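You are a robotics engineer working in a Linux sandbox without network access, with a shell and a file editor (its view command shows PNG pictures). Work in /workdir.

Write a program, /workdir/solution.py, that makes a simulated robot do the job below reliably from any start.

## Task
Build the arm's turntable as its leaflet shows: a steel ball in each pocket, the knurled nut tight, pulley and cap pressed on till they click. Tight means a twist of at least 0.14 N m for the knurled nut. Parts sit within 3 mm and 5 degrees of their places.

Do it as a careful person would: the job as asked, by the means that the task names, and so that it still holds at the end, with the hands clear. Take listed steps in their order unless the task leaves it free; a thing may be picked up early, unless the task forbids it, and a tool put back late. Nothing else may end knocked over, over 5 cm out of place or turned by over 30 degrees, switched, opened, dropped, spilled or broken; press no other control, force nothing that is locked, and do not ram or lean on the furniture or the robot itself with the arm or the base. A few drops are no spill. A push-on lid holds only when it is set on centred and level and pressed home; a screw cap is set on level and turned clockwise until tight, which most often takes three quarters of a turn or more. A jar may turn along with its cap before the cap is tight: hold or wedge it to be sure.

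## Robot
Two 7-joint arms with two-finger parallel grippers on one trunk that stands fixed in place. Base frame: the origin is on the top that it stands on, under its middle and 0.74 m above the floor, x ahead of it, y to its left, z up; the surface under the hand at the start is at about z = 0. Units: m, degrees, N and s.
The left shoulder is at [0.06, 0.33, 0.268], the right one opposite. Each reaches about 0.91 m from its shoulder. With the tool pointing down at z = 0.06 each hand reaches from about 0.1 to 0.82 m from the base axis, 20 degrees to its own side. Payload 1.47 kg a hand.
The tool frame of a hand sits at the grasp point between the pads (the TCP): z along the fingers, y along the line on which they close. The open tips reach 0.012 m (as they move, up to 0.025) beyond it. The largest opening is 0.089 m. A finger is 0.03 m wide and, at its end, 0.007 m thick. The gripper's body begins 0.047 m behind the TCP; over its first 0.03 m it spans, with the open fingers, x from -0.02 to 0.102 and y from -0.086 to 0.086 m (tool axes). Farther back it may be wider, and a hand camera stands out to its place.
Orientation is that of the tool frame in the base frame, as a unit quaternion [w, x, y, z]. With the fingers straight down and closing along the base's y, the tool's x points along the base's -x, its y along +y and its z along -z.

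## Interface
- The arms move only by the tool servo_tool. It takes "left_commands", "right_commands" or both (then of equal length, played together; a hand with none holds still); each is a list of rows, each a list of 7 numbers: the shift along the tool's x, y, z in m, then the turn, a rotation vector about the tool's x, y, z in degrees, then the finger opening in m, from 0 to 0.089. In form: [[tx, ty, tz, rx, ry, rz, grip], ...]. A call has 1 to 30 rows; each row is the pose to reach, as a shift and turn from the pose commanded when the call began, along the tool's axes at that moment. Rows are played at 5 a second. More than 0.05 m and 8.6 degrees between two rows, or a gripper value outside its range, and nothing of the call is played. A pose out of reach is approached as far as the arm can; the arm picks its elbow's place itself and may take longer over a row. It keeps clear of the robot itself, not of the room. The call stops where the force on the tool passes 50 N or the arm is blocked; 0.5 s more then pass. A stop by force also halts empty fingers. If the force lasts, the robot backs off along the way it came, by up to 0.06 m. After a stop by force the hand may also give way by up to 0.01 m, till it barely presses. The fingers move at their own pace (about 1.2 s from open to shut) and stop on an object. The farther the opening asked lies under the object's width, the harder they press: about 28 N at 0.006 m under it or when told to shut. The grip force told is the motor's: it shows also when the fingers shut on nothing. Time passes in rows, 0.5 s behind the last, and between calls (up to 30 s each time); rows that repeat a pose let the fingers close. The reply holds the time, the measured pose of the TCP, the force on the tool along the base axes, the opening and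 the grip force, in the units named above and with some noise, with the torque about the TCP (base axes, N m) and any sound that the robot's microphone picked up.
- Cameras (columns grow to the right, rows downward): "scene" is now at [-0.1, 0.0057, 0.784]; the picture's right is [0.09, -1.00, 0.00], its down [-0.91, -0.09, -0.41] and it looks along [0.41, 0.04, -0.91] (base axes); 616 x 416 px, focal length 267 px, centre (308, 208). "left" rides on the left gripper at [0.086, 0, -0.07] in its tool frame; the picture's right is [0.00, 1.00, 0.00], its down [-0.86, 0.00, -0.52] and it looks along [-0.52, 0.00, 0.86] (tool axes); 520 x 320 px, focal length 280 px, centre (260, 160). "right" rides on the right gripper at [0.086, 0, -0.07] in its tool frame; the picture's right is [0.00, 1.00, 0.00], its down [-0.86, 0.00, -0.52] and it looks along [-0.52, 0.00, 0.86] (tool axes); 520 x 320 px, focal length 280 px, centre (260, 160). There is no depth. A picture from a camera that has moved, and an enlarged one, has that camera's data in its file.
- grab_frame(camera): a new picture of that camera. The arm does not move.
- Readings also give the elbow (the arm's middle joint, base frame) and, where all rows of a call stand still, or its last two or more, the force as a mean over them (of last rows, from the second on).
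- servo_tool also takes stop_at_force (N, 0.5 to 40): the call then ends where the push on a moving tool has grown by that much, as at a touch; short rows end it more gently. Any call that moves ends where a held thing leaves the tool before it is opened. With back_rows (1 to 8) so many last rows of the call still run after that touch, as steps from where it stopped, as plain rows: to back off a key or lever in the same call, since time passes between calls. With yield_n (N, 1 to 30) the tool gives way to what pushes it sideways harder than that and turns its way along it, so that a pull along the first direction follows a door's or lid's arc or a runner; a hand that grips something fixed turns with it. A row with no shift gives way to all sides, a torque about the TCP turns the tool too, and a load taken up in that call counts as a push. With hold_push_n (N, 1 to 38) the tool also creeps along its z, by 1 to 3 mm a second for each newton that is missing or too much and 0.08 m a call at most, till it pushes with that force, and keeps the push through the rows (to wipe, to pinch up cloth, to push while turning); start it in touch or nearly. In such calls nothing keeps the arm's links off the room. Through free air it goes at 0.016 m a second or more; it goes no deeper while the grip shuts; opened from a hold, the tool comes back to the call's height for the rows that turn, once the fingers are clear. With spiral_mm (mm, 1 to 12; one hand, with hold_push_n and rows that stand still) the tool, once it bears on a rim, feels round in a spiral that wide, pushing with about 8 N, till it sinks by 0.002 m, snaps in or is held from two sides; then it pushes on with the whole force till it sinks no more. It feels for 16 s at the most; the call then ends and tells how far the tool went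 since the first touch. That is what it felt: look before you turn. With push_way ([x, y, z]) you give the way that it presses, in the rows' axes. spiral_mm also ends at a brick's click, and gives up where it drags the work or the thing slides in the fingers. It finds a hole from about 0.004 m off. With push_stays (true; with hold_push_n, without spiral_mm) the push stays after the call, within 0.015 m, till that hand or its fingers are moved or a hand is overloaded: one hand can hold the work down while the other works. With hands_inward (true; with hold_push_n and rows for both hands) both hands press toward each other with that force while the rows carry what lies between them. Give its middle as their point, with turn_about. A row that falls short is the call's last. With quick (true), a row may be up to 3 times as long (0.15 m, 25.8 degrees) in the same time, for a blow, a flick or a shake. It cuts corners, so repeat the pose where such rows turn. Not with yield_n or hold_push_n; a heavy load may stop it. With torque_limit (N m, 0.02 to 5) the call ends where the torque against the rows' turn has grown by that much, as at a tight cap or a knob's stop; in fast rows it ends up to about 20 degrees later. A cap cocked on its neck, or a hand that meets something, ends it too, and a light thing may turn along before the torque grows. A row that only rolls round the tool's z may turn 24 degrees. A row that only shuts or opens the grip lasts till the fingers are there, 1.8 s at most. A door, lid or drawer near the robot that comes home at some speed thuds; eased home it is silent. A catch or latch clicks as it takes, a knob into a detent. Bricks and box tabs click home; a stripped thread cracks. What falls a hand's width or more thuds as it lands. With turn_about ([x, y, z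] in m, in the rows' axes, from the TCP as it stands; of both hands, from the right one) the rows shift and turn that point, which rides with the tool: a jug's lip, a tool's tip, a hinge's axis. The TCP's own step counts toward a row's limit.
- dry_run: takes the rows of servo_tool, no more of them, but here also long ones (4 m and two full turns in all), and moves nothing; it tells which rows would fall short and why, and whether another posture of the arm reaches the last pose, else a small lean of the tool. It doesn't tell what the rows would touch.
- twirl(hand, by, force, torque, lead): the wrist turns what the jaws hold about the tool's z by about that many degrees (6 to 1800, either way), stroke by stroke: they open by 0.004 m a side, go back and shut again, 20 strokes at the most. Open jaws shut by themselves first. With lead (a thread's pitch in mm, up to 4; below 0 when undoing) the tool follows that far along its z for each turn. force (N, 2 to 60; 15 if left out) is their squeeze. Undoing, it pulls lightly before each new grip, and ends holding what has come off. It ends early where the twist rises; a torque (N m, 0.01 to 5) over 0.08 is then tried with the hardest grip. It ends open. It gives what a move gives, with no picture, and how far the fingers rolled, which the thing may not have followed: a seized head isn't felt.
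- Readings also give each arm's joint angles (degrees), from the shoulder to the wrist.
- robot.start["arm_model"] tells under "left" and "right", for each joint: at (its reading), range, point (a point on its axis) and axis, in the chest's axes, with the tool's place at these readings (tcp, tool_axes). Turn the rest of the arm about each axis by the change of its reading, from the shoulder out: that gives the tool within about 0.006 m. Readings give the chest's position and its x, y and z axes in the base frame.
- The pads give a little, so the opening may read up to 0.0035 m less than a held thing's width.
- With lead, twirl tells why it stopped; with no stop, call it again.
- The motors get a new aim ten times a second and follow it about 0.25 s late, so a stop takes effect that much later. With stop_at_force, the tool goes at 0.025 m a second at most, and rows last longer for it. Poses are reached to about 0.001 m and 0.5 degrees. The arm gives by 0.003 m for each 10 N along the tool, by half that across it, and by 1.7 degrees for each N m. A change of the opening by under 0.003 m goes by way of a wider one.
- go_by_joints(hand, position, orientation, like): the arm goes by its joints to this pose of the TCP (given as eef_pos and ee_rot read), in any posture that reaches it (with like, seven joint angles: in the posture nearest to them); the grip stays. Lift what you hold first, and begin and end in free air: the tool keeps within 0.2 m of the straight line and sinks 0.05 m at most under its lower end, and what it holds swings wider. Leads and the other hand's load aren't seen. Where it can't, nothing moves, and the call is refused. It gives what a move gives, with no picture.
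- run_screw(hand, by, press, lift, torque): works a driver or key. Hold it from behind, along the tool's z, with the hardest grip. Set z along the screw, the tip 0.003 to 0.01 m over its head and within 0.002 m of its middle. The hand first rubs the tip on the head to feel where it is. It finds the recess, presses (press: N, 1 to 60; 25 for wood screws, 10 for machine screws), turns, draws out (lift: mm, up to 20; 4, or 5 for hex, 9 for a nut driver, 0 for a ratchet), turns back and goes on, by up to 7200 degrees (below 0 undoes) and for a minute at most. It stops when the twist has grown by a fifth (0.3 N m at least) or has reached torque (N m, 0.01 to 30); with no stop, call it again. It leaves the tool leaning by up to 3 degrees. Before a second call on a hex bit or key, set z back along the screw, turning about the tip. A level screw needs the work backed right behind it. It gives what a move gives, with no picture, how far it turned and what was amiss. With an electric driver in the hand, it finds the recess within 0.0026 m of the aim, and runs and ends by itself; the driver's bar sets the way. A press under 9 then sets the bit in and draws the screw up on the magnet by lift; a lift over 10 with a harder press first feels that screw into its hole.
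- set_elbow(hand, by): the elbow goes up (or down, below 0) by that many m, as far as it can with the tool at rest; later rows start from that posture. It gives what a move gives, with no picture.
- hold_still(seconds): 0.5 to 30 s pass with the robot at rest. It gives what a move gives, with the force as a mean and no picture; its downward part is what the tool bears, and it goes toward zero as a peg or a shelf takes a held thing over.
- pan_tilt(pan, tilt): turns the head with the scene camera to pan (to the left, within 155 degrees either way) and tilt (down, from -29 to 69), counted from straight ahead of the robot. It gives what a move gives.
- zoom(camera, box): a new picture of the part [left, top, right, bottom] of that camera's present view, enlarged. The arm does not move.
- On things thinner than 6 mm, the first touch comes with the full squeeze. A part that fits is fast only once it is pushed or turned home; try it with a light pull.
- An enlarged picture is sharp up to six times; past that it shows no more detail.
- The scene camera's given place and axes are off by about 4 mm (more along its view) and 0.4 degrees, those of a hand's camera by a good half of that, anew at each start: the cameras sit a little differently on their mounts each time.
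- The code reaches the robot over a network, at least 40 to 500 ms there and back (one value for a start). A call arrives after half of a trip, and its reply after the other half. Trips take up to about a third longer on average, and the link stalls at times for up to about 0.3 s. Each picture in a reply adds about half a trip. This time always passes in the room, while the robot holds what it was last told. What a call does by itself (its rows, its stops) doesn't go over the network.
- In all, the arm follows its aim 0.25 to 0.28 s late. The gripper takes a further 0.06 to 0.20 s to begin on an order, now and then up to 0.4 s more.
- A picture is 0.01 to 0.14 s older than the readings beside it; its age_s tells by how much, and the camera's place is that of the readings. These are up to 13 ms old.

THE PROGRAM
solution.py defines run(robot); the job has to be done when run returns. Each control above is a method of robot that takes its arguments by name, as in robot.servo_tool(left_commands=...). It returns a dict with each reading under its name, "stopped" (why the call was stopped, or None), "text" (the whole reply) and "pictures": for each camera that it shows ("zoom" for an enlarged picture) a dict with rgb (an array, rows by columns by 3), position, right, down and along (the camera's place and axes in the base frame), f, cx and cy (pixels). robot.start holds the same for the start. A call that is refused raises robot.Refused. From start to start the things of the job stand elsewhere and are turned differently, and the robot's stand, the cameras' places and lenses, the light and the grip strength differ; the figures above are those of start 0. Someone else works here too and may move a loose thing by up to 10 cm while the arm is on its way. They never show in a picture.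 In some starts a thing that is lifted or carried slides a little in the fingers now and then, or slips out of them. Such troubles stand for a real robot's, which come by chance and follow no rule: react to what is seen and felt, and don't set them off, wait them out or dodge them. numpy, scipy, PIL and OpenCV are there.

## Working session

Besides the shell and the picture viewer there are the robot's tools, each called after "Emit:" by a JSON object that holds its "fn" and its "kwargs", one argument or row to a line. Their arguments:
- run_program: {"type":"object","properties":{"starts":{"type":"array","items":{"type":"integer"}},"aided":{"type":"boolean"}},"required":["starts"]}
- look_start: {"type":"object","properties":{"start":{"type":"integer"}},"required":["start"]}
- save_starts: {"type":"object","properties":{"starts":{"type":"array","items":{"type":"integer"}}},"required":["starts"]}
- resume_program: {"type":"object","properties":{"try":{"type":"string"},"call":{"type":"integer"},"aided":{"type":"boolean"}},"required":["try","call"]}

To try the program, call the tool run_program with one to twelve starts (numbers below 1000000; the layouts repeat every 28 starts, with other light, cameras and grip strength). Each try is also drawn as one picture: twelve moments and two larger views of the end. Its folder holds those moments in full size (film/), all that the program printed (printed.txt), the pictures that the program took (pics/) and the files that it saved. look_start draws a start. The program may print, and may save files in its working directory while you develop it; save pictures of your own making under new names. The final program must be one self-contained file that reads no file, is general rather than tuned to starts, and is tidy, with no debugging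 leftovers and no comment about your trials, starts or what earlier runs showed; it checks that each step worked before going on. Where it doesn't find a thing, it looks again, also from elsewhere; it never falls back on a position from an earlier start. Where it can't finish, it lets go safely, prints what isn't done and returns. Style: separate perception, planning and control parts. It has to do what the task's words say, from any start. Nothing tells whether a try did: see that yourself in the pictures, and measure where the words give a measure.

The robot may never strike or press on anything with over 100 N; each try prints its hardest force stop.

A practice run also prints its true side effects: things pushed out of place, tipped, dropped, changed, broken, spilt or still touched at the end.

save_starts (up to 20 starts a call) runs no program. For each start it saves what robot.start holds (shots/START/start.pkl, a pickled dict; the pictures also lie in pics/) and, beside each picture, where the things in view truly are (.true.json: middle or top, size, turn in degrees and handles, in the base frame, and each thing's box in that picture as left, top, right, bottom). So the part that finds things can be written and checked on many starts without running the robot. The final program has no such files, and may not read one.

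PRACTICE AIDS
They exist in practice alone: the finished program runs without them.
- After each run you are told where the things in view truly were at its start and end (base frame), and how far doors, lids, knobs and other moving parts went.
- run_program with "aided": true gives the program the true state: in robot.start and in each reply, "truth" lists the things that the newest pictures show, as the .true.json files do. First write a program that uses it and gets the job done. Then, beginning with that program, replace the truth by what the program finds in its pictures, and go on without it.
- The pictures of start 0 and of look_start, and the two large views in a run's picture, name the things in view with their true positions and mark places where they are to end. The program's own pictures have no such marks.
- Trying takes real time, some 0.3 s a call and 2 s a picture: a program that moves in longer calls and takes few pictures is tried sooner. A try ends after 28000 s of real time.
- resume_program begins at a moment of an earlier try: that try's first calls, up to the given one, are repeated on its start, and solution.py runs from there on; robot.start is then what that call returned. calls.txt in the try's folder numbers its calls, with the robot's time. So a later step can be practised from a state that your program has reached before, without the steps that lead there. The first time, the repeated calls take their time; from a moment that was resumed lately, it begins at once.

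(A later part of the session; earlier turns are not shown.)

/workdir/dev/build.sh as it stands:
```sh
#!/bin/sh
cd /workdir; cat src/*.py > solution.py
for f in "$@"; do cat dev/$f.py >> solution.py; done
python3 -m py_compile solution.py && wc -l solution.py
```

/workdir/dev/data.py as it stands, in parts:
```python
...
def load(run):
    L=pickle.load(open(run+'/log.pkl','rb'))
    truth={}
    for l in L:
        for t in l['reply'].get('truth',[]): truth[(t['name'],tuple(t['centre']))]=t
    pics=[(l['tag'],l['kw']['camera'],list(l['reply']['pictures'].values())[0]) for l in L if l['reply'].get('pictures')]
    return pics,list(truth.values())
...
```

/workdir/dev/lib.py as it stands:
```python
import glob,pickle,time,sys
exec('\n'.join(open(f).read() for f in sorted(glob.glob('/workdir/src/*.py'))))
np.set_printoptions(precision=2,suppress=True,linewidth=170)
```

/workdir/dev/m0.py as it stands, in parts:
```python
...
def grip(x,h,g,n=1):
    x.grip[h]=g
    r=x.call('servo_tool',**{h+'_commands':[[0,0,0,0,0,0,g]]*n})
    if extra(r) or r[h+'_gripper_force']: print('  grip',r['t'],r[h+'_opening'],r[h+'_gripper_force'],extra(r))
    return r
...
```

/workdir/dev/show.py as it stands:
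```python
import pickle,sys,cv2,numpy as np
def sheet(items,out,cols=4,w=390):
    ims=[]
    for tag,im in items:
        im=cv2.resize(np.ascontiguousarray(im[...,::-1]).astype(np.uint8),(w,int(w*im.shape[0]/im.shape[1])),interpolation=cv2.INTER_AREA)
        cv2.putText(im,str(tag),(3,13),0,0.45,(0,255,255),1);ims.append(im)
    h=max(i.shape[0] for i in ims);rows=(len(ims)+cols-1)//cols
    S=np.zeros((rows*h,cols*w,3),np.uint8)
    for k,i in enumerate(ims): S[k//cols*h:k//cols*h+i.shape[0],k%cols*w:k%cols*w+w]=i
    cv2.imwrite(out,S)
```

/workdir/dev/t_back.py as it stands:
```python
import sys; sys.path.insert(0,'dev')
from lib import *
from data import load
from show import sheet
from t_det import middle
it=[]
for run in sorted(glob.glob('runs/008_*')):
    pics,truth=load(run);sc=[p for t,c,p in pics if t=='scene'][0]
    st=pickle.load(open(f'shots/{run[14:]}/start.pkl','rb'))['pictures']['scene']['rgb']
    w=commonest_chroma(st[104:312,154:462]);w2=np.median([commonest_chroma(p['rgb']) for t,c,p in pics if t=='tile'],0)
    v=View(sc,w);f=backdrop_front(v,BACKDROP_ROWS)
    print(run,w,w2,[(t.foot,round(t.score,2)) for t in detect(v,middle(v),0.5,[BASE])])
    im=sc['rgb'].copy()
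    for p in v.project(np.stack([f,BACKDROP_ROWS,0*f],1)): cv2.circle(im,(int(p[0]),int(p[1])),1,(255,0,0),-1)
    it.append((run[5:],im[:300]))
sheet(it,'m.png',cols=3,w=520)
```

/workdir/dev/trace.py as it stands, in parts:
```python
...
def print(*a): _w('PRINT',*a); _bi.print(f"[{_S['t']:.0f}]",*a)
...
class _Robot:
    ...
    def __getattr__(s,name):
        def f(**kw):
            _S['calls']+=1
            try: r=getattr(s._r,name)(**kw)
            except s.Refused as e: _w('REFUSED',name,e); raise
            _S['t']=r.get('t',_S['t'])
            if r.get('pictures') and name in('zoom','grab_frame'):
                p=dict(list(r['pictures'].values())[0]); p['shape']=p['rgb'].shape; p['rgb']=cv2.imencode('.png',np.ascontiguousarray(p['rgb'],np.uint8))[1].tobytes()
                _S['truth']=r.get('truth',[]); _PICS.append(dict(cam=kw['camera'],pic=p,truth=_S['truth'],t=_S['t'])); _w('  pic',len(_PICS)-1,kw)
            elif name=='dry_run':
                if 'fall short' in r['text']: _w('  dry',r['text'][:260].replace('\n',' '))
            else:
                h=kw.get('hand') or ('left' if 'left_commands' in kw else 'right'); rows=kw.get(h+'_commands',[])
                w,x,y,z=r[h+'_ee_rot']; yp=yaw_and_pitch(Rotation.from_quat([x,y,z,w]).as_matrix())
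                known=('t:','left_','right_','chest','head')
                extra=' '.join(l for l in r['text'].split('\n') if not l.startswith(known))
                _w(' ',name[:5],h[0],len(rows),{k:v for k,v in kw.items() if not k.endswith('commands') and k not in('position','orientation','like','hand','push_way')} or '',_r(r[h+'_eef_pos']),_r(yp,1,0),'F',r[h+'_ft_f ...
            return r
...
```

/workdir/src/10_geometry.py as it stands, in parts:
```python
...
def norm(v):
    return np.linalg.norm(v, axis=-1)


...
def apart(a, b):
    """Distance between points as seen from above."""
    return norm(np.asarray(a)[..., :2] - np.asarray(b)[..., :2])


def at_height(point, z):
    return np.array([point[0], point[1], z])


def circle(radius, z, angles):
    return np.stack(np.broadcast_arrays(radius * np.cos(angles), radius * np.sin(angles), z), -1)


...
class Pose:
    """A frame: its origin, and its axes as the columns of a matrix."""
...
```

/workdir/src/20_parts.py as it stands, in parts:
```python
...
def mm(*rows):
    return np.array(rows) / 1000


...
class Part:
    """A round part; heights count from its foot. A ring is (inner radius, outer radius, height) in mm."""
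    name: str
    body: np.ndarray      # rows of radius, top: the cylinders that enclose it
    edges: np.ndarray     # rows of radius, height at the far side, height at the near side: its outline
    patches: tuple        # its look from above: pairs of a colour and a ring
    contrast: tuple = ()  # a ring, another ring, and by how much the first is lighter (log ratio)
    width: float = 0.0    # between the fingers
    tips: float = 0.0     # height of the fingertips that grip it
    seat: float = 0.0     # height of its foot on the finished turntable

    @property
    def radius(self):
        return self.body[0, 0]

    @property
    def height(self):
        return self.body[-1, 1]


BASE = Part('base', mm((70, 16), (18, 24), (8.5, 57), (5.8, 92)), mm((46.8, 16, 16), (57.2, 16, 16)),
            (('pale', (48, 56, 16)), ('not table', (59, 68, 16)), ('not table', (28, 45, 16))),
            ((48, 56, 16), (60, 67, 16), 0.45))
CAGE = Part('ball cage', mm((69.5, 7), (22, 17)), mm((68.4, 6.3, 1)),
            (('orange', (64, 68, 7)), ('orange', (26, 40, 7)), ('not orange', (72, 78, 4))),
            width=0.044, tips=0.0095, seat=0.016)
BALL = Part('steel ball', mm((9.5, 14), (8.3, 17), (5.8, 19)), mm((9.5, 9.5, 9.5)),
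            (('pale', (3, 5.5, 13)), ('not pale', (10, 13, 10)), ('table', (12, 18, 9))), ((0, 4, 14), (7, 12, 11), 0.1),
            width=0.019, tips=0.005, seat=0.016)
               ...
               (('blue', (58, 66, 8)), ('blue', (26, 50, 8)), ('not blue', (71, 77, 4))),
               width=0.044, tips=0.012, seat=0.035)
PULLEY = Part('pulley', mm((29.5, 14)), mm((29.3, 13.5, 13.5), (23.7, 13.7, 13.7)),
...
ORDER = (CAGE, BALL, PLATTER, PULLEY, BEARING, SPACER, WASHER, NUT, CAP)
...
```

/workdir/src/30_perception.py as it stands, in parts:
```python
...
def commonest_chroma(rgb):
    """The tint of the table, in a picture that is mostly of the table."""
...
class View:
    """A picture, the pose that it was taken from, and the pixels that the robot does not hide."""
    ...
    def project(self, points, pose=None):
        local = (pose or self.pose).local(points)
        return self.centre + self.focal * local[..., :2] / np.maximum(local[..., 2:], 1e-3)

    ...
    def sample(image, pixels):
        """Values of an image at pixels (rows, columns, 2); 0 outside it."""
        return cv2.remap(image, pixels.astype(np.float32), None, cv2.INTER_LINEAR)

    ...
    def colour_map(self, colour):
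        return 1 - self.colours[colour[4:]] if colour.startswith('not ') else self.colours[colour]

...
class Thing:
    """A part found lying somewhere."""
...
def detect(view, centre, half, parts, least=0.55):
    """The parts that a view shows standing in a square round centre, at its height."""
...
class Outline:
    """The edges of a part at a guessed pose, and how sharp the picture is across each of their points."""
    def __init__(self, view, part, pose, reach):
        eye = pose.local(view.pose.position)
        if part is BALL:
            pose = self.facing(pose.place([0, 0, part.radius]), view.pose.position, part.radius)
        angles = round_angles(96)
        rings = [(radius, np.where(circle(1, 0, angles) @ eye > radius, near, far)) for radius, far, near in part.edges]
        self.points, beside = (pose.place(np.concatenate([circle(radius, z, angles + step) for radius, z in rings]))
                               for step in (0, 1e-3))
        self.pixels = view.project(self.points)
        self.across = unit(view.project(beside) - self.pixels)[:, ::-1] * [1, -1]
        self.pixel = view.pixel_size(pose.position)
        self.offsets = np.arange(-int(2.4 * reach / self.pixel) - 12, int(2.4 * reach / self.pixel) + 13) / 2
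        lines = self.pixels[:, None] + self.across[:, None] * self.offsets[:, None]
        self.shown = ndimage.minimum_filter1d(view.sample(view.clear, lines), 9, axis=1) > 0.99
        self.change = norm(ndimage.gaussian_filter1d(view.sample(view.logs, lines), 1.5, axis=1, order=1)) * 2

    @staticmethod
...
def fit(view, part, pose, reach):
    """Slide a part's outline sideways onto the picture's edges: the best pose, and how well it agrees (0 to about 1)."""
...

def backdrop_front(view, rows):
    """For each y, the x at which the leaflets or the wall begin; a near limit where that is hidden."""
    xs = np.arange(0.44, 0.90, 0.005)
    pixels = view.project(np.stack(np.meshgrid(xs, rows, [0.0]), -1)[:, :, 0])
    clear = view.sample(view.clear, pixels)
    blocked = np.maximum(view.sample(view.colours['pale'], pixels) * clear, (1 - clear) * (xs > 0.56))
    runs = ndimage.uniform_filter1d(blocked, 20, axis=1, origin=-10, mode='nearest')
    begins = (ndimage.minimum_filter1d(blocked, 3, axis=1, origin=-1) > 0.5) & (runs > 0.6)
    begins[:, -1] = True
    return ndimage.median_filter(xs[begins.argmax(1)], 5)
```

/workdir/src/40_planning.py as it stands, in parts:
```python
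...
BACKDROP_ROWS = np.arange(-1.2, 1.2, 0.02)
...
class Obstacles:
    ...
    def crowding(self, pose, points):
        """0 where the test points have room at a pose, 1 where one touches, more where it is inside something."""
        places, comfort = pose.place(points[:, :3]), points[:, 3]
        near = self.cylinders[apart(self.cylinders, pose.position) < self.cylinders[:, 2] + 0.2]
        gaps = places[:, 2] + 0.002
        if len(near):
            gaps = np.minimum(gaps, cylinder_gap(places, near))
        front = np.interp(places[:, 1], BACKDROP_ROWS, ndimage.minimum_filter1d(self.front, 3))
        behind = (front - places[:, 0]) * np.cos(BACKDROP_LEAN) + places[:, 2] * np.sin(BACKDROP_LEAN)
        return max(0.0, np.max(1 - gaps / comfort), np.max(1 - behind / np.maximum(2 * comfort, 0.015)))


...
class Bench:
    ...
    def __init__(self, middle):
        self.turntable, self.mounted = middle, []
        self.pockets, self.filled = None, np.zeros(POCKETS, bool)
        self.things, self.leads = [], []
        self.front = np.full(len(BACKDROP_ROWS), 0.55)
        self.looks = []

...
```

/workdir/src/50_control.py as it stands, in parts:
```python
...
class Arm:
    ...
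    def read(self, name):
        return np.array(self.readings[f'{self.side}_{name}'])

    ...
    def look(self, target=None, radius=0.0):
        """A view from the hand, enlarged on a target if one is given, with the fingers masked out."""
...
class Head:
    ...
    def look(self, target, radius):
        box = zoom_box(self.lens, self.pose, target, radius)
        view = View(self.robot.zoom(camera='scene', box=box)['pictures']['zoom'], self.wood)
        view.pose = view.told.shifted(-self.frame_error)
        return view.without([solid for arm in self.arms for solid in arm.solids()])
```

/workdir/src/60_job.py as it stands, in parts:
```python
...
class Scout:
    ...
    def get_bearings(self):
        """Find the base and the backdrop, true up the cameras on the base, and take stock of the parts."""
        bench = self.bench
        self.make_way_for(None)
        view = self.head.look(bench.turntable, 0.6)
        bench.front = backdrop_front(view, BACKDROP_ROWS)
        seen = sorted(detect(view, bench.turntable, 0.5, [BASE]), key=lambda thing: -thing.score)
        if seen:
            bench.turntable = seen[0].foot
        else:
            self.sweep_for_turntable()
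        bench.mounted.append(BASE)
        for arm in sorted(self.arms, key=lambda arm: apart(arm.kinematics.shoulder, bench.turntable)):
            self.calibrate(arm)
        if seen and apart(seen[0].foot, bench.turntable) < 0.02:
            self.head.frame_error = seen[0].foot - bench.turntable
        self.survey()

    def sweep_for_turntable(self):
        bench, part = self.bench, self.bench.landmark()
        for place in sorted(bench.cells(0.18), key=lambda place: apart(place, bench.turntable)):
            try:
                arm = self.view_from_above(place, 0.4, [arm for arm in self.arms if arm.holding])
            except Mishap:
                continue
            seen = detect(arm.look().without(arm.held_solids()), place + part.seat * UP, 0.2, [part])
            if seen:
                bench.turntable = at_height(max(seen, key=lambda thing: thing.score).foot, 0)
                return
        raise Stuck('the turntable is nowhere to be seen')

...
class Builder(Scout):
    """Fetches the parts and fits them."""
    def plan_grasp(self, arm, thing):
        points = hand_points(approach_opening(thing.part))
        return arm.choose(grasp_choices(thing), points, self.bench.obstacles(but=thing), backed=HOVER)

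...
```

View /workdir/m.png

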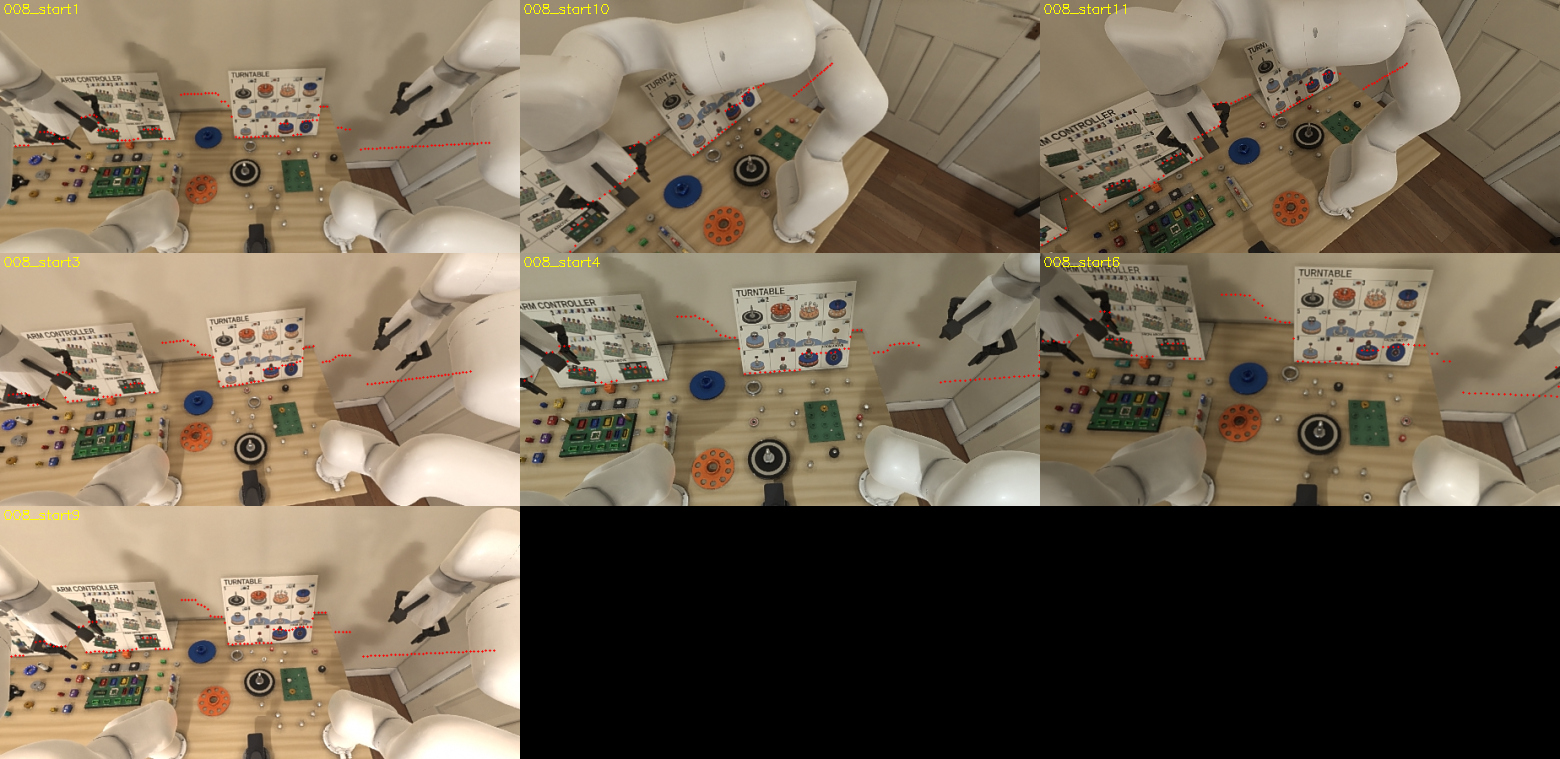

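```bash
cd /workdir && python3 - <<'E'
p='/workdir/src/30_perception.py';s=open(p).read()
i=s.index('def backdrop_front')
s=s[:i]+'''def backdrop_front(view, rows):
    """For each y, the x at which a leaflet stands; else a limit for the wall, or a near one where that is hidden."""
    xs = np.arange(0.44, 0.85, 0.004)
    pixels = view.project(np.stack(np.meshgrid(xs, rows, [0.0]), -1)[:, :, 0])
    hidden = view.sample(view.clear, pixels) < 0.5
    paper = (view.sample(view.colours['pale'], pixels) > 0.5) & ~hidden
    covered = np.maximum(view.sample(view.colour_map('not wood'), pixels), hidden)
    begins = paper & (ndimage.uniform_filter1d(covered, 24, axis=1, origin=-12, mode='nearest') > 0.85)
    begins |= hidden & (xs > 0.56)
    begins[:, -1] = True
    front = ndimage.median_filter(ndimage.grey_opening(xs[begins.argmax(1)], 3), 7)
    return np.minimum(front, np.percentile(front, 15) + 0.18)
'''
open(p,'w').write(s)
p='/workdir/src/40_planning.py';s=open(p).read()
s=s.replace("""        return max(0.0, np.max(1 - gaps""","""        behind = np.minimum(behind, self.front.max() - places[:, 0])
        return max(0.0, np.max(1 - gaps""")
s=s.replace("self.front = np.full(len(BACKDROP_ROWS), 0.55)","self.front = np.full(len(BACKDROP_ROWS), 0.65)")
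open(p,'w').write(s)
p='/workdir/src/60_job.py';s=open(p).read()
s=s.replace("""        view = self.head.look(bench.turntable, 0.6)
        bench.front = backdrop_front(view, BACKDROP_ROWS)
        seen = sorted(detect(view, bench.turntable, 0.5, [BASE]), key=lambda thing: -thing.score)
""","""        bench.front = backdrop_front(self.head.look(bench.turntable, 0.6), BACKDROP_ROWS)
        seen = detect(self.head.look(bench.turntable, 0.28), bench.turntable, 0.3, [BASE])
""")
s=s.replace("max(seen, key=lambda thing: thing.score).foot","seen[0].foot")
open(p,'w').write(s)
E
python3 dev/t_back.py >/dev/null
```

```text
(no output)
```

View /workdir/m.png

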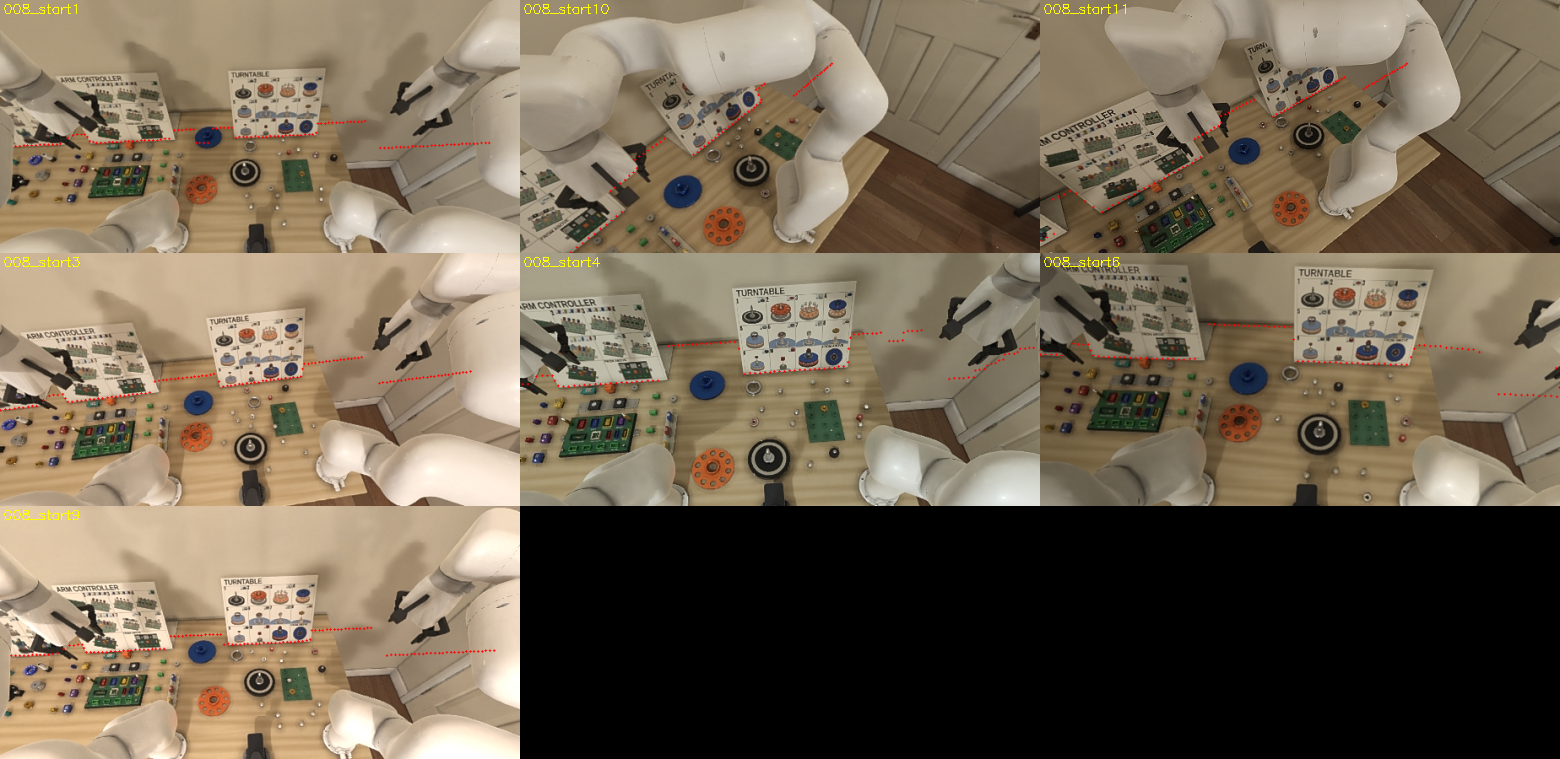

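```bash
cd /workdir && python3 - <<'E'
p='/workdir/src/30_perception.py';s=open(p).read()
i=s.index('def backdrop_front')
s=s[:i]+'''def backdrop_front(view, rows):
    """For each y, the x at which a leaflet stands; else a limit for the wall, or a near one where that is hidden."""
    xs = np.arange(0.44, 0.85, 0.004)
    pixels = view.project(np.stack(np.meshgrid(xs, rows, [0.0]), -1)[:, :, 0])
    hidden = view.sample(view.clear, pixels) < 0.5
    paper, covered, blue = (view.sample(view.colour_map(colour), pixels) for colour in ('pale', 'not wood', 'blue'))

    def beyond(values, count):
        return ndimage.uniform_filter1d(values, count, axis=1, origin=-(count // 2), mode='nearest')

    begins = (paper > 0.5) & (beyond(np.maximum(covered, hidden), 24) > 0.85) & (beyond(blue, 6) < 0.4) & ~hidden
    feet = xs[begins.argmax(1)][begins[:, xs < 0.62].any(1)]
    wall = 0.18 + (np.median(feet) if len(feet) else 0.5)
    begins |= (hidden & (xs > wall - 0.15)) | (xs > wall)
    return ndimage.median_filter(ndimage.grey_opening(xs[begins.argmax(1)], 3), 7)
'''
open(p,'w').write(s)
E
sed -i 's/    print(run,w,w2.*/    print(run,f[np.abs(BACKDROP_ROWS)<0.5][::2])/' dev/t_back.py; python3 dev/t_back.py; dev/build.sh trace
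```

```text
runs/008_start1 [0.62 0.7  0.7  0.68 0.56 0.55 0.55 0.55 0.55 0.55 0.55 0.55 0.55 0.55 0.55 0.7  0.73 0.73 0.73 0.73 0.73 0.73 0.73 0.56 0.56]
runs/008_start10 [0.54 0.54 0.54 0.54 0.54 0.72 0.72 0.72 0.72 0.66 0.65 0.65 0.65 0.54 0.54 0.54 0.54 0.54 0.54 0.54 0.54 0.57 0.57 0.57 0.57]
runs/008_start11 [0.56 0.56 0.56 0.56 0.73 0.73 0.73 0.73 0.73 0.66 0.66 0.66 0.66 0.55 0.55 0.55 0.55 0.55 0.55 0.55 0.55 0.55 0.55 0.58 0.68]
runs/008_start3 [0.72 0.72 0.72 0.72 0.59 0.54 0.54 0.54 0.54 0.54 0.54 0.54 0.54 0.54 0.54 0.57 0.72 0.72 0.72 0.72 0.72 0.72 0.72 0.72 0.55]
runs/008_start4 [0.72 0.72 0.72 0.7  0.57 0.55 0.54 0.54 0.54 0.54 0.54 0.54 0.54 0.54 0.54 0.68 0.72 0.72 0.72 0.72 0.72 0.72 0.72 0.54 0.54]
runs/008_start6 [0.65 0.65 0.65 0.59 0.55 0.55 0.55 0.55 0.55 0.55 0.55 0.55 0.55 0.55 0.66 0.72 0.72 0.72 0.72 0.72 0.72 0.72 0.72 0.54 0.54]
runs/008_start9 [0.62 0.62 0.72 0.72 0.71 0.56 0.55 0.55 0.55 0.55 0.55 0.55 0.55 0.55 0.55 0.55 0.7  0.72 0.72 0.72 0.72 0.72 0.72 0.72 0.54]
1572 solution.py
```

Emit:
{"fn": "run_program", "kwargs": {
  "starts": [0],
  "aided": true
}}

```text
start 0: the program ran to its end; ended at 411 s after 166 calls; force stops 0; side effects: none; picture: runs/019_start0/film.png
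truly, at the start (base frame, m): turntable base middle [0.225, 0.032, 0.046], turned 8.0 degrees; ball cage middle [0.209, 0.224, 0.009], turned 92.0 degrees; steel ball middle [0.268, -0.332, 0.01], turned 126.0 degrees; steel ball middle [0.114, -0.077, 0.01], turned 4.0 degrees; steel ball middle [0.425, -0.056, 0.01], turned -133.0 degrees; steel ball middle [0.341, -0.138, 0.014], turned -142.0 degrees; steel ball middle [0.413, -0.125, 0.01], turned -86.0 degrees; steel ball middle [0.337, -0.299, 0.01], turned 12.0 degrees; steel ball middle [0.334, -0.037, 0.01], turned -146.0 degrees; steel ball middle [0.404, -0.175, 0.01], turned -92.0 degrees; steel ball middle [0.045, -0.152, 0.01], turned -25.0 degrees; platter middle [0.378, 0.309, 0.014], turned 180.0 degrees; sealed bearing middle [0.439, -0.005, 0.005], turned -61.0 degrees; nylon spacer middle [0.387, -0.289, 0.007], turned 64.0 degrees; brass washer middle [0.289, -0.147, 0.01], turned -109.0 degrees; toothed pulley middle [0.344, 0.167, 0.007], turned -101.0 degrees
truly, at the end (base frame, m): turntable base middle [0.225, 0.032, 0.046], turned 8.0 degrees; ball cage middle [0.225, 0.032, 0.025], turned 122.0 degrees; steel ball middle [0.268, -0.332, 0.01], turned 126.0 degrees; steel ball middle [0.114, -0.077, 0.01], turned 4.0 degrees; steel ball middle [0.425, -0.056, 0.01], turned -133.0 degrees; steel ball middle [0.341, -0.138, 0.014], turned -142.0 degrees; steel ball middle [0.334, -0.037, 0.01], turned -146.0 degrees; steel ball middle [0.404, -0.175, 0.01], turned -92.0 degrees; steel ball middle [0.045, -0.152, 0.01], turned -25.0 degrees; platter middle [0.378, 0.309, 0.014], turned 180.0 degrees; sealed bearing middle [0.439, -0.005, 0.005], turned -61.0 degrees; nylon spacer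 middle [0.387, -0.289, 0.007], turned 64.0 degrees; brass washer middle [0.289, -0.147, 0.01], turned -109.0 degrees; toothed pulley middle [0.344, 0.167, 0.007], turned -101.0 degrees; knurled nut middle [0.411, -0.235, 0.011], turned -46.0 degrees; encoder cap middle [0.397, 0.101, 0.007], turned -117.0 degrees
[100] ball cage: it does not sit in its place
[410] Not done: ball cage, steel ball, platter, pulley, bearing, spacer, washer, knurled nut, encoder cap (no ball cage is to be seen).
```

```bash
cd /workdir && cut -c1-250 runs/019_start0/trace.txt | head -120; tail -1 runs/019_start0/trace.txt
```

```text
[0s c0] park left
[3s c1]   go_by l 0  [300.0, 470.0, 349.6] [60.0, 0.0] F [-0.8, -0.3, -0.5] o 88.7 0.1 
[3s c1] park right
[6s c2]   go_by r 0  [300.6, -469.3, 349.9] [-60.0, -0.0] F [-0.2, -0.6, -0.3] o 89.0 0.0 
[6s c3]   pic 0 {'camera': 'scene', 'box': [32, 21, 584, 395]}
[6s c4]   pic 1 {'camera': 'scene', 'box': [179, 121, 437, 295]}
[6s c4]   detect [('base', 223.0, 33.0, 1.0)]
[6s c4] calibrate left
[6s c4] park right
[9s c5]   go_by l 0  [237.0, 32.4, 128.1] [0.0, 0.0] F [0.1, 0.6, 0.9] o 88.7 0.0 
[9s c6]   pic 2 {'camera': 'left'}
[9s c7]   pic 3 {'camera': 'left', 'box': [83, 0, 436, 217]}
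[9s c7]   fit base at [226.0, 31.6, 0.0] shift [2.8, -0.9] support 1.11 err[1.0, -0.4, 0.0] z0.0 tilt0
[9s c7] park right
[14s c8]   go_by l 0  [179.0, -43.8, 224.7] [60.0, 15.0] F [-0.4, -0.7, 0.2] o 88.7 0.2 
[14s c9]   pic 4 {'camera': 'left', 'box': [147, 36, 372, 174]}
[14s c9]   fit base at [225.2, 32.9, 0.0] shift [2.0, 0.3] support 1.14 err[0.2, 0.9, 0.0] z0.0 tilt0
[14s c9] park right
[16s c10]   go_by l 0  [200.2, 71.9, 129.4] [120.0, -15.0] F [0.7, 0.1, -1.0] o 88.7 0.1 
[16s c11]   pic 5 {'camera': 'left', 'box': [92, 2, 428, 209]}
[16s c11]   fit base at [224.5, 32.6, 0.0] shift [1.2, 0.0] support 1.17 err[-0.5, 0.6, 0.0] z0.0 tilt0
[16s c11] park right
[20s c12]   go_by l 0  [251.0, 32.5, 241.0] [-180.0, -0.0] F [0.9, -1.2, 0.1] o 88.7 0.0 
[20s c13]   pic 6 {'camera': 'left', 'box': [149, 37, 373, 174]}
[20s c13]   fit base at [223.8, 31.3, 0.0] shift [0.6, -1.2] support 1.3 err[-1.2, -0.7, 0.0] z0.0 tilt0
[20s c13] park right
[23s c14]   go_by l 0  [233.5, 50.3, 126.9] [-120.0, 15.0] F [-0.4, 0.9, 1.5] o 88.7 0.0 
[23s c15]   pic 7 {'camera': 'left', 'box': [84, 0, 437, 217]}
[23s c15]   fit base at [224.6, 31.2, 0.0] shift [1.4, -1.4] support 1.08 err[-0.4, -0.8, 0.0] z0.0 tilt0
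[23s c15]   calibrate [0.8, -1.2, 2.1] [0.12, -0.19, -0.13] [225.0, 31.7, -0.6] 0.27 err[0.0, -0.3, -0.6] z0.0 tilt0
[23s c15] calibrate right
[23s c15] park left
[28s c16]   go_by l 0  [299.7, 470.2, 350.1] [60.0, 0.0] F [0.2, -0.1, -0.5] o 88.7 0.0 
[35s c17]   go_by r 0  [218.1, 43.3, 128.1] [120.0, -0.0] F [0.4, 0.1, 0.2] o 89.0 0.1 
[35s c18]   pic 8 {'camera': 'right'}
[35s c19]   pic 9 {'camera': 'right', 'box': [84, 0, 435, 216]}
[35s c19]   fit base at [223.3, 30.6, 0.0] shift [-1.7, -1.1] support 1.25 err[-1.7, -1.4, 0.0] z0.0 tilt0
[35s c19] park left
[39s c20]   go_by r 0  [313.9, 32.1, 225.2] [-180.0, 15.0] F [-0.1, -0.1, 0.3] o 89.0 0.1 
[39s c21]   pic 10 {'camera': 'right', 'box': [147, 35, 372, 174]}
[39s c21]   fit base at [225.5, 30.4, 0.0] shift [0.5, -1.2] support 1.17 err[0.5, -1.6, 0.0] z0.0 tilt0
[39s c21] park left
[42s c22]   go_by r 0  [202.7, -7.5, 130.2] [-120.0, -15.0] F [0.1, 0.6, 0.4] o 89.0 0.0 
[42s c23]   pic 11 {'camera': 'right', 'box': [92, 1, 429, 208]}
[42s c23]   fit base at [224.6, 31.4, 0.0] shift [-0.5, -0.3] support 1.26 err[-0.4, -0.6, 0.0] z0.0 tilt0
[42s c23] park left
[45s c24]   go_by r 0  [212.0, 54.9, 241.1] [-60.0, 0.0] F [-0.1, -0.3, 0.2] o 89.0 0.1 
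[45s c25]   pic 12 {'camera': 'right', 'box': [149, 35, 374, 173]}
[45s c25]   fit base at [224.3, 32.5, 0.0] shift [-0.8, 0.8] support 1.24 err[-0.7, 0.5, 0.0] z0.0 tilt0
[45s c25] park left
[48s c26]   go_by r 0  [205.4, 31.6, 127.8] [-0.0, 15.0] F [0.2, 0.1, 0.6] o 89.0 0.1 
[48s c27]   pic 13 {'camera': 'right', 'box': [84, 0, 435, 216]}
[48s c27]   fit base at [223.2, 32.1, 0.0] shift [-1.9, 0.5] support 1.16 err[-1.8, 0.1, 0.0] z0.0 tilt0
[48s c27]   calibrate [-0.3, -0.9, 1.9] [-0.2, -0.13, 0.03] [223.8, 31.4, -1.0] 0.2 err[-1.2, -0.6, -1.0] z0.0 tilt0
[48s c27] survey
[48s c27] park left
[48s c27] park right
[51s c28]   go_by r 0  [299.7, -470.1, 349.7] [-60.0, 0.0] F [0.3, -0.6, 0.2] o 89.0 0.0 
[51s c29]   pic 14 {'camera': 'scene', 'box': [313, 178, 498, 303]}
[51s c29]   detect [('washer', 295.0, -148.0, 0.99), ('ball', 269.0, -330.0, 0.96), ('ball', 285.0, -259.0, 0.95), ('ring', 285.0, -186.0, 0.95), ('ring', 244.0, -186.0, 0.95), ('ring', 201.0, -144.0, 0.95), ('ball', 46.0, -152.0, 0.95), ('ring', 243
[51s c30]   pic 15 {'camera': 'scene', 'box': [217, 170, 399, 293]}
[51s c30]   detect [('ring', 244.0, -102.0, 0.97), ('ball', 115.0, -77.0, 0.96), ('ring', 285.0, -102.0, 0.96), ('ring', 202.0, -102.0, 0.96), ('ring', 327.0, -102.0, 0.95)]
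[51s c31]   pic 16 {'camera': 'scene', 'box': [123, 163, 302, 284]}
[51s c31]   detect [('cage', 210.0, 224.0, 1.0), ('cap', 258.0, 411.0, 0.84)]
[51s c32]   pic 17 {'camera': 'scene', 'box': [321, 104, 481, 213]}
[51s c32]   detect [('nut', 411.0, -233.0, 1.0), ('ball', 344.0, -137.0, 0.98), ('spacer', 387.0, -286.0, 0.98), ('ball', 405.0, -173.0, 0.96), ('ball', 338.0, -296.0, 0.95), ('ball', 415.0, -123.0, 0.94), ('ring', 334.0, -135.0, 0.89), ('ring', 338.
[51s c33]   pic 18 {'camera': 'scene', 'box': [236, 98, 395, 206]}
[51s c33]   detect [('pulley', 344.0, 167.0, 1.0), ('bearing', 440.0, -4.0, 1.0), ('cap', 397.0, 101.0, 0.99), ('ball', 334.0, -35.0, 0.95), ('ball', 415.0, -123.0, 0.95), ('ring', 326.0, -102.0, 0.95), ('ball', 426.0, -55.0, 0.94)]
[51s c34]   pic 19 {'camera': 'scene', 'box': [154, 93, 311, 198]}
[51s c34]   detect [('platter', 378.0, 309.0, 1.0), ('ring', 411.0, 478.0, 0.69), ('ring', 336.0, 473.0, 0.58)]
[51s c34]   plan_grasp ('left', [209.5, 224.2, 0.0], (150, 21, [8.4, 0.0, 24.8], 1.93, 0.0))
[51s c34]   plan_grasp ('right', [209.5, 224.2, 0.0], (315, 0, [0.0, 0.0, 24.7], 0.34, 0.0))
[51s c34] pick_up right ball cage
[51s c34] park left
[51s c34]   plan_grasp ('right', [209.5, 224.2, 0.0], (315, 0, [0.0, 0.0, 24.7], 0.34, 0.0))
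[70s c35]   go_by r 0  [209.3, 224.3, 142.5] [-45.0, 1.0] F [0.6, -0.6, 0.0] o 89.0 0.0 
[71s c36]   servo r 1  [209.7, 224.4, 143.1] [-45.0, -0.0] F [-0.5, 0.1, -0.1] o 54.1 0.1 right joints allow a turn about the tool's z of: [260.0, -120.0]
[71s c37]   pic 20 {'camera': 'right', 'box': [21, 0, 501, 296]}
[71s c37]   detect [('cage', 209.0, 226.0, 0.99)]
[71s c37]   fit ball cage at [210.1, 224.3, 0.0] shift [1.1, -1.3] support 0.57 err[1.1, 0.3, 0.0] z0.0 tilt0
[71s c37]   plan_grasp ('right', [210.1, 224.3, 0.0], (315, 0, [0.0, 0.0, 24.7], 0.06, 0.0))
[75s c38]   servo r 4  [209.1, 223.1, 73.2] [-45.0, -0.0] F [-0.2, -0.4, 0.1] o 54.1 0.1 right joints allow a turn about the tool's z of: [260.0, -150.0]
[75s c39]   pic 21 {'camera': 'right', 'box': [41, 21, 485, 295]}
[75s c39]   fit ball cage at [210.1, 224.3, 0.0] shift [0.0, 0.0] support 0.57 err[1.1, 0.3, 0.0] z0.0 tilt0
[75s c39]   triangulate [210.1, 224.3, 0.0] err[1.1, 0.3, 0.0] z0.0 tilt0
[79s c41]   servo r 11 {'stop_at_force': 3} [209.9, 224.7, 32.8] [-45.0, -0.0] F [-0.1, -0.3, -0.2] o 54.1 0.0 right joints allow a turn about the tool's z of: [260.0, -150.0]
[81s c42]   servo r 1  [210.4, 224.6, 33.0] [-45.0, 0.0] F [-0.5, 0.0, -0.4] o 43.2 26.3 right joints allow a turn about the tool's z of: [260.0, -150.0]
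[81s c43]   pic 22 {'camera': 'right', 'box': [0, 0, 520, 320]}
[81s c43]   fit ball cage at [210.9, 225.1, -0.2] shift [0.0, 0.0] support 0.57 err[0.9, 0.1, -0.2] z0.0 tilt0
[81s c43]   inspect_grip ([0.3, 0.0, 25.1], 'was', [0.3, -0.0, 25.1])
[83s c44]   servo r 4  [210.3, 224.9, 67.4] [-45.0, 0.0] F [-0.4, 0.9, -0.8] o 43.2 27.4 right joints allow a turn about the tool's z of: [260.0, -150.0]
[83s c44] fit_on_spindle right
[87s c46]   servo r 9  [260.6, 167.7, 140.0] [-15.0, -0.0] F [-0.4, 0.6, 0.0] o 43.2 27.0 right joints allow a turn about the tool's z of: [300.0, -80.0]
[87s c47]   pic 23 {'camera': 'right', 'box': [0, 17, 324, 217]}
[87s c47]   fit base at [226.0, 32.0, 0.0] shift [0.9, 0.3] support 1.07 err[1.0, -0.0, 0.0] z0.0 tilt0
[89s c48]   servo r 5  [225.6, 31.5, 139.2] [-15.0, -0.0] F [-0.4, -0.4, -1.0] o 43.2 27.4 right joints allow a turn about the tool's z of: [280.0, -70.0]
[89s c49]   pic 24 {'camera': 'right', 'box': [0, 0, 520, 320]}
[89s c49]   fit ball cage at [225.7, 31.6, 105.9] shift [-0.2, -0.3] support 0.66 err[0.7, -0.4, -0.1] z0.106 tilt0
[89s c49]   inspect_grip ([0.5, -0.3, 25.1], 'was', [0.3, 0.0, 25.1])
[89s c49] lower right   
[96s c50]   servo r 23 {'stop_at_force': 8} [225.1, 32.3, 48.7] [-15.0, -0.0] F [0.5, 0.4, -0.8] o 43.2 27.1 right joints allow a turn about the tool's z of: [280.0, -80.0] stopped in row 23 (right hand): the force on the tool changed by as much as w
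[97s c51]   servo r 1  [226.2, 32.3, 48.8] [-15.0, -0.0] F [0.1, -0.1, -0.4] o 51.3 0.1 right joints allow a turn about the tool's z of: [280.0, -80.0]
[100s c52]   servo r 7  [226.9, 31.2, 158.2] [-15.0, -0.0] F [-0.3, -0.6, 0.7] o 51.3 0.0 right joints allow a turn about the tool's z of: [280.0, -70.0]
[100s c52] check_seated right ball cage
[100s c53]   pic 25 {'camera': 'right', 'box': [90, 13, 430, 222]}
[100s c53]   fit ball cage at [223.6, 32.5, 16.0] shift [-2.4, 0.5] support 0.69 err[-1.4, 0.5, 0.0] z0.016 tilt0
[100s c53] PRINT ball cage: it does not sit in its place
[100s c53] recover
[102s c54]   servo r 1  [226.9, 31.2, 157.9] [-15.0, -0.0] F [0.2, -0.4, -0.8] o 58.2 0.1 right joints allow a turn about the tool's z of: [280.0, -70.0]
[102s c54] look_again 
[102s c54] park right
[105s c55]   go_by r 0  [300.9, -469.3, 349.9] [-60.0, 0.0] F [-0.1, 0.8, 0.9] o 58.2 0.1 
[108s c56]   go_by l 0  [175.4, 457.6, 239.2] [45.0, -15.0] F [0.3, 0.9, 0.0] o 88.7 0.1 
[108s c57]   pic 26 {'camera': 'left', 'box': [35, 0, 484, 276]}
[108s c57]   detect [('ring', 227.0, 568.0, 0.92), ('ring', 217.0, 547.0, 0.9)]
[108s c57] look_again 
[108s c57] survey
[108s c57] park left
[112s c58]   go_by l 0  [300.2, 469.6, 350.2] [60.0, 0.0] F [0.5, 0.9, 0.2] o 88.7 0.1 
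[112s c58] park right
[410s c166] real 385.84436082839966
```

```bash
cd /workdir && cat > dev/log.py <<'E'
import sys; sys.path.insert(0,'dev')
from lib import *
from show import sheet
PARTS={P.name:P for P in (BASE,)+ORDER}
_N={'base':'turntable base','bearing':'sealed bearing','spacer':'nylon spacer','washer':'brass washer','pulley':'toothed pulley'}
class Log:
    def __init__(s,run):
        s.run=glob.glob(f'/workdir/runs/{run}*')[0]; d=pickle.load(open(s.run+'/log.pkl','rb')); s.pics,s.fits=d['pics'],d['fits']
    def pic(s,i):
        p=dict(s.pics[i]['pic']); p['rgb']=cv2.imdecode(np.frombuffer(p['rgb'],np.uint8),1); return p
    def view(s,i):
        f=next((f for f in s.fits if f['pic']==i),None) or s.pics[i]
        p=s.pic(i); v=View(p,f['wood'] if f.get('wood') is not None else commonest_chroma(p['rgb']))
        if 'view' in f: v.pose=Pose(*f['view']); v.clear=np.unpackbits(f['clear'])[:v.clear.size].reshape(v.clear.shape).astype(np.float32)
        return v
    def truth(s,i,part,near):
        T=[t for t in s.pics[i]['truth'] if t['name']==_N.get(part.name,part.name)]
        if not T: return None
        t=min(T,key=lambda t:apart(t['centre'],near)); return at_height(t['centre'],t['foot_top_z'][0])
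    def draw(s,i,k=2):
        v=s.view(i); im=(v.rgb*(0.75+0.25*v.clear[...,None])).astype(np.uint8); im=cv2.resize(im,None,fx=k,fy=k,interpolation=cv2.INTER_CUBIC)
        for f in s.fits:
            if f['pic']==i:
                for p in (Outline(v,PARTS[f['part']],Pose(*f['pose']),0.002).pixels[::2]+0.5)*k-0.5: cv2.circle(im,(int(p[0]*16),int(p[1]*16)),28,(0,255,0),-1,cv2.LINE_AA,4)
        return im
if __name__=='__main__':
    items=[]
    cols=int(sys.argv[1])
    for a in sys.argv[2:]:
        if ':' in a: L=Log(a[:-1]); continue
        items.append((a,L.draw(int(a))))
    sheet(items,'m.png',cols=cols,w=min(780,1500//cols))
E
sed -i "s/known=('t:','left_','right_','chest','head')/known=('t:','left_','right_','chest','head','left joints allow','right joints allow')/" dev/trace.py
python3 dev/log.py 2 019: 20 25 21 24
```

```text
(no output)
```

View /workdir/m.png

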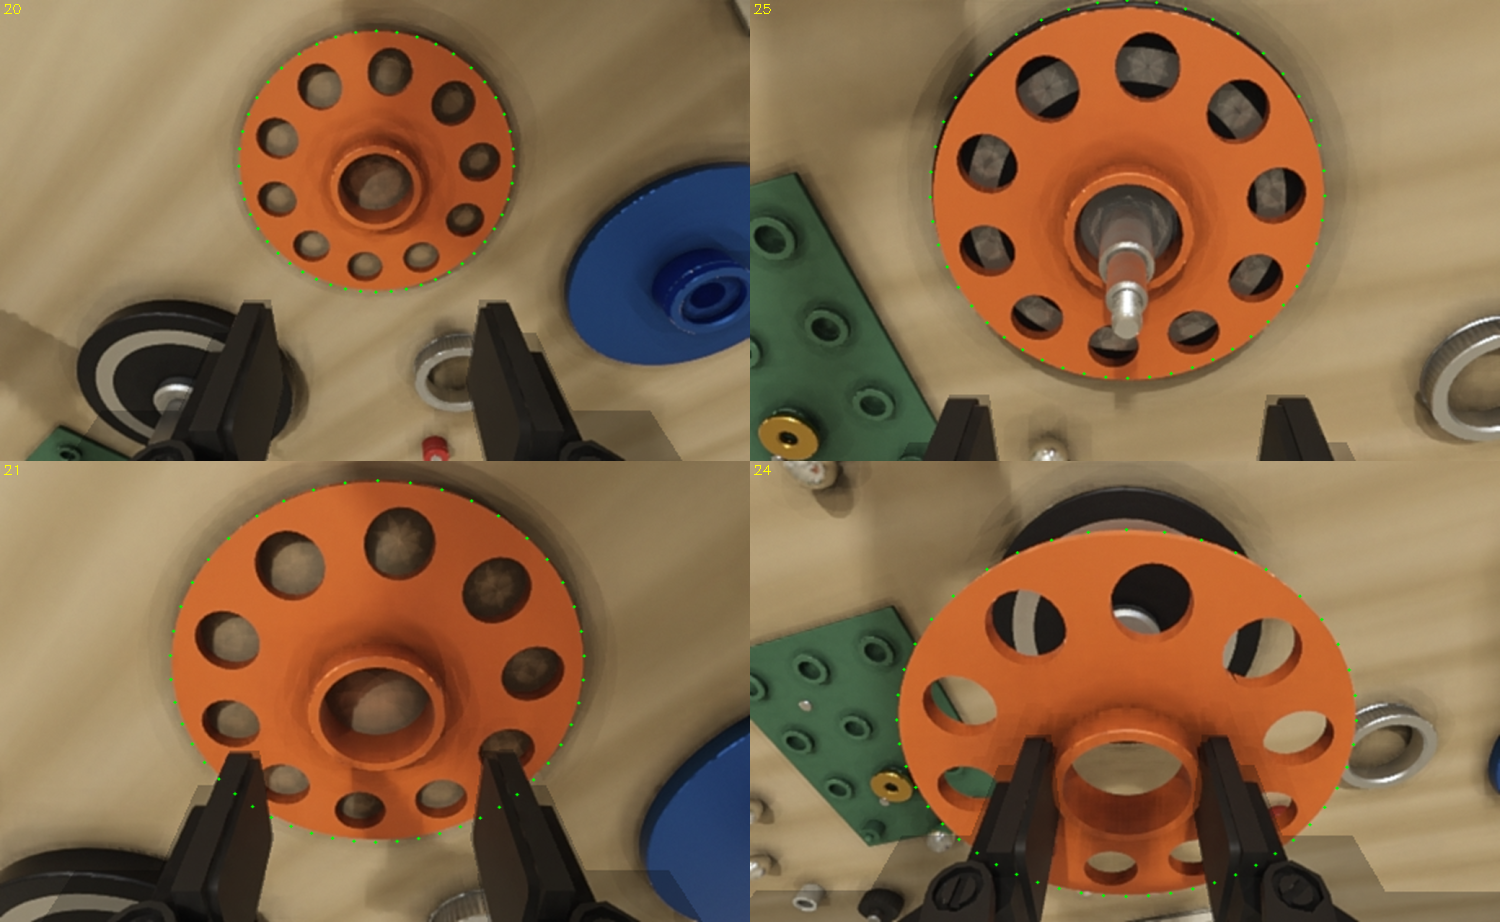

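```bash
cd /workdir && python3 - <<'E'
p='/workdir/src/30_perception.py';s=open(p).read()
s=s.replace("""        self.change = norm(ndimage.gaussian_filter1d(view.sample(view.logs, lines), 1.5, axis=1, order=1)) * 2
""","""        profile = 0.5 * view.sample(view.colours[part.hue], lines)[..., None] if part.hue else view.sample(view.logs, lines)
        self.change = 2 * norm(ndimage.gaussian_filter1d(profile, 1.5, axis=1, order=1))
""")
open(p,'w').write(s)
p='/workdir/src/20_parts.py';s=open(p).read()
s=s.replace("""    width: float = 0.0 ""","""    hue: str = ''         # a colour that alone marks its outline
    width: float = 0.0 """)
s=s.replace("width=0.044, tips=0.0095","hue='orange', width=0.044, tips=0.0095").replace("width=0.044, tips=0.012","hue='blue', width=0.044, tips=0.012")
open(p,'w').write(s)
E
cat > dev/t_edges.py <<'E'
import sys; sys.path.insert(0,'dev')
from log import *
def scan(P,data,rs,fars,nears):
    res=[]
    for r,f,n in product(rs,fars,nears):
        Q=replace(P,edges=mm((r,f,n)));F=[fit(v,Q,g,0.003) for v,g,t in data]
        res.append((round(sum(s for p,s in F),2),r,f,n,[(round(s,2),np.round((p.position-t)[:2]*1000,1).tolist()) for (p,s),(v,g,t) in zip(F,data)]))
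    for r in sorted(res,reverse=True)[:4]: print('  ',r)
if __name__=='__main__':
    L=Log(sys.argv[1]);P=PARTS[sys.argv[2]]
    data=[(L.view(f['pic']),Pose(*f['pose']),L.truth(f['pic'],P,f['pose'][0])) for f in L.fits if f['part']==P.name][:6]
    scan(P,data,*eval(sys.argv[3]))
E
python3 dev/t_edges.py 019 'ball cage' '[67.5,67.8,68.1,68.4],[5,5.5,6,6.5,7],[0.5,1.5]'
cat > dev/t_plan.py <<'E'
import sys; sys.path.insert(0,'dev')
from lib import *
import cProfile,pstats
st=pickle.load(open('shots/0/start.pkl','rb'))
class R: start=st
B=Builder(R); B.bench.turntable=np.array([.225,.032,0]);B.bench.mounted=[BASE]
rng=np.random.default_rng(0)
B.bench.things=[Thing(BALL,np.array([rng.uniform(.1,.5),rng.uniform(-.3,-.1),0]),1) for k in range(20)]
t=Thing(CAGE,np.array([.21,.224,0]),1)
pr=cProfile.Profile();pr.enable()
for th in (t,B.bench.things[0],B.bench.things[1]):
  for a in B.arms:
    t0=time.time();c=B.plan_grasp(a,th);print(a.side,c and (c.yaw,c.grip.pitch,c.cost),time.time()-t0)
pr.disable();pstats.Stats(pr).sort_stats('cumtime').print_stats(14)
E
python3 dev/t_plan.py | cut -c1-130
```

```text
   (8.65, 68.4, 5.5, 0.5, [(1.81, [0.9, 1.1]), (1.8, [0.9, 0.9]), (1.77, [0.9, 0.3]), (1.66, [0.7, -0.4]), (1.62, [0.2, 0.3])])
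   (8.63, 68.4, 5.5, 1.5, [(1.8, [0.9, 1.3]), (1.81, [0.9, 0.9]), (1.77, [0.9, 0.3]), (1.64, [0.7, -0.4]), (1.61, [0.2, 0.3])])
   (8.55, 68.4, 6, 1.5, [(1.83, [0.7, 1.3]), (1.74, [0.9, 1.1]), (1.75, [0.8, 0.5]), (1.55, [0.7, -0.4]), (1.67, [-0.0, 0.3])])
   (8.53, 68.4, 6, 0.5, [(1.83, [0.9, 1.3]), (1.72, [0.9, 1.1]), (1.75, [0.9, 0.3]), (1.57, [0.7, -0.4]), (1.67, [-0.0, 0.3])])
left (np.int64(345), -21, 2.028899262965484) 1.820852279663086
right (np.int64(30), 0, 0.21259906753403937) 0.264939546585083
left (np.int64(75), 0, np.float64(1.438058887153462)) 0.827225923538208
right (np.int64(255), 0, np.float64(1.378614549750264)) 0.5617630481719971
left (np.int64(210), 0, np.float64(43.78926434329457)) 0.4130821228027344
right (np.int64(210), 30, np.float64(86.25176527496215)) 1.578446388244629
         872375 function calls in 5.460 seconds

   Ordered by: cumulative time
   List reduced from 155 to 14 due to restriction <14>

   ncalls  tottime  percall  cumtime  percall filename:lineno(function)
        6    0.003    0.000    5.466    0.911 <string>:1232(plan_grasp)
        6    0.000    0.000    5.442    0.907 <string>:1043(choose)
        6    0.022    0.004    5.442    0.907 <string>:719(choose)
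      413    0.040    0.000    3.415    0.008 <string>:582(posture)
      413    0.699    0.002    2.888    0.007 <string>:551(inverse)
      864    0.136    0.000    1.891    0.002 <string>:649(crowding)
     1070    1.391    0.001    1.496    0.001 <string>:636(cylinder_gap)
     3507    0.524    0.000    1.004    0.000 <string>:22(rotation)
     2891    0.065    0.000    0.869    0.000 <string>:56(angle_about)
    23725    0.465    0.000    0.465    0.000 {method 'reduce' of 'numpy.ufunc' objects}
    13629    0.090    0.000    0.448    0.000 <string>:48(dot)
      206    0.008    0.000    0.431    0.002 <string>:546(joints)
```

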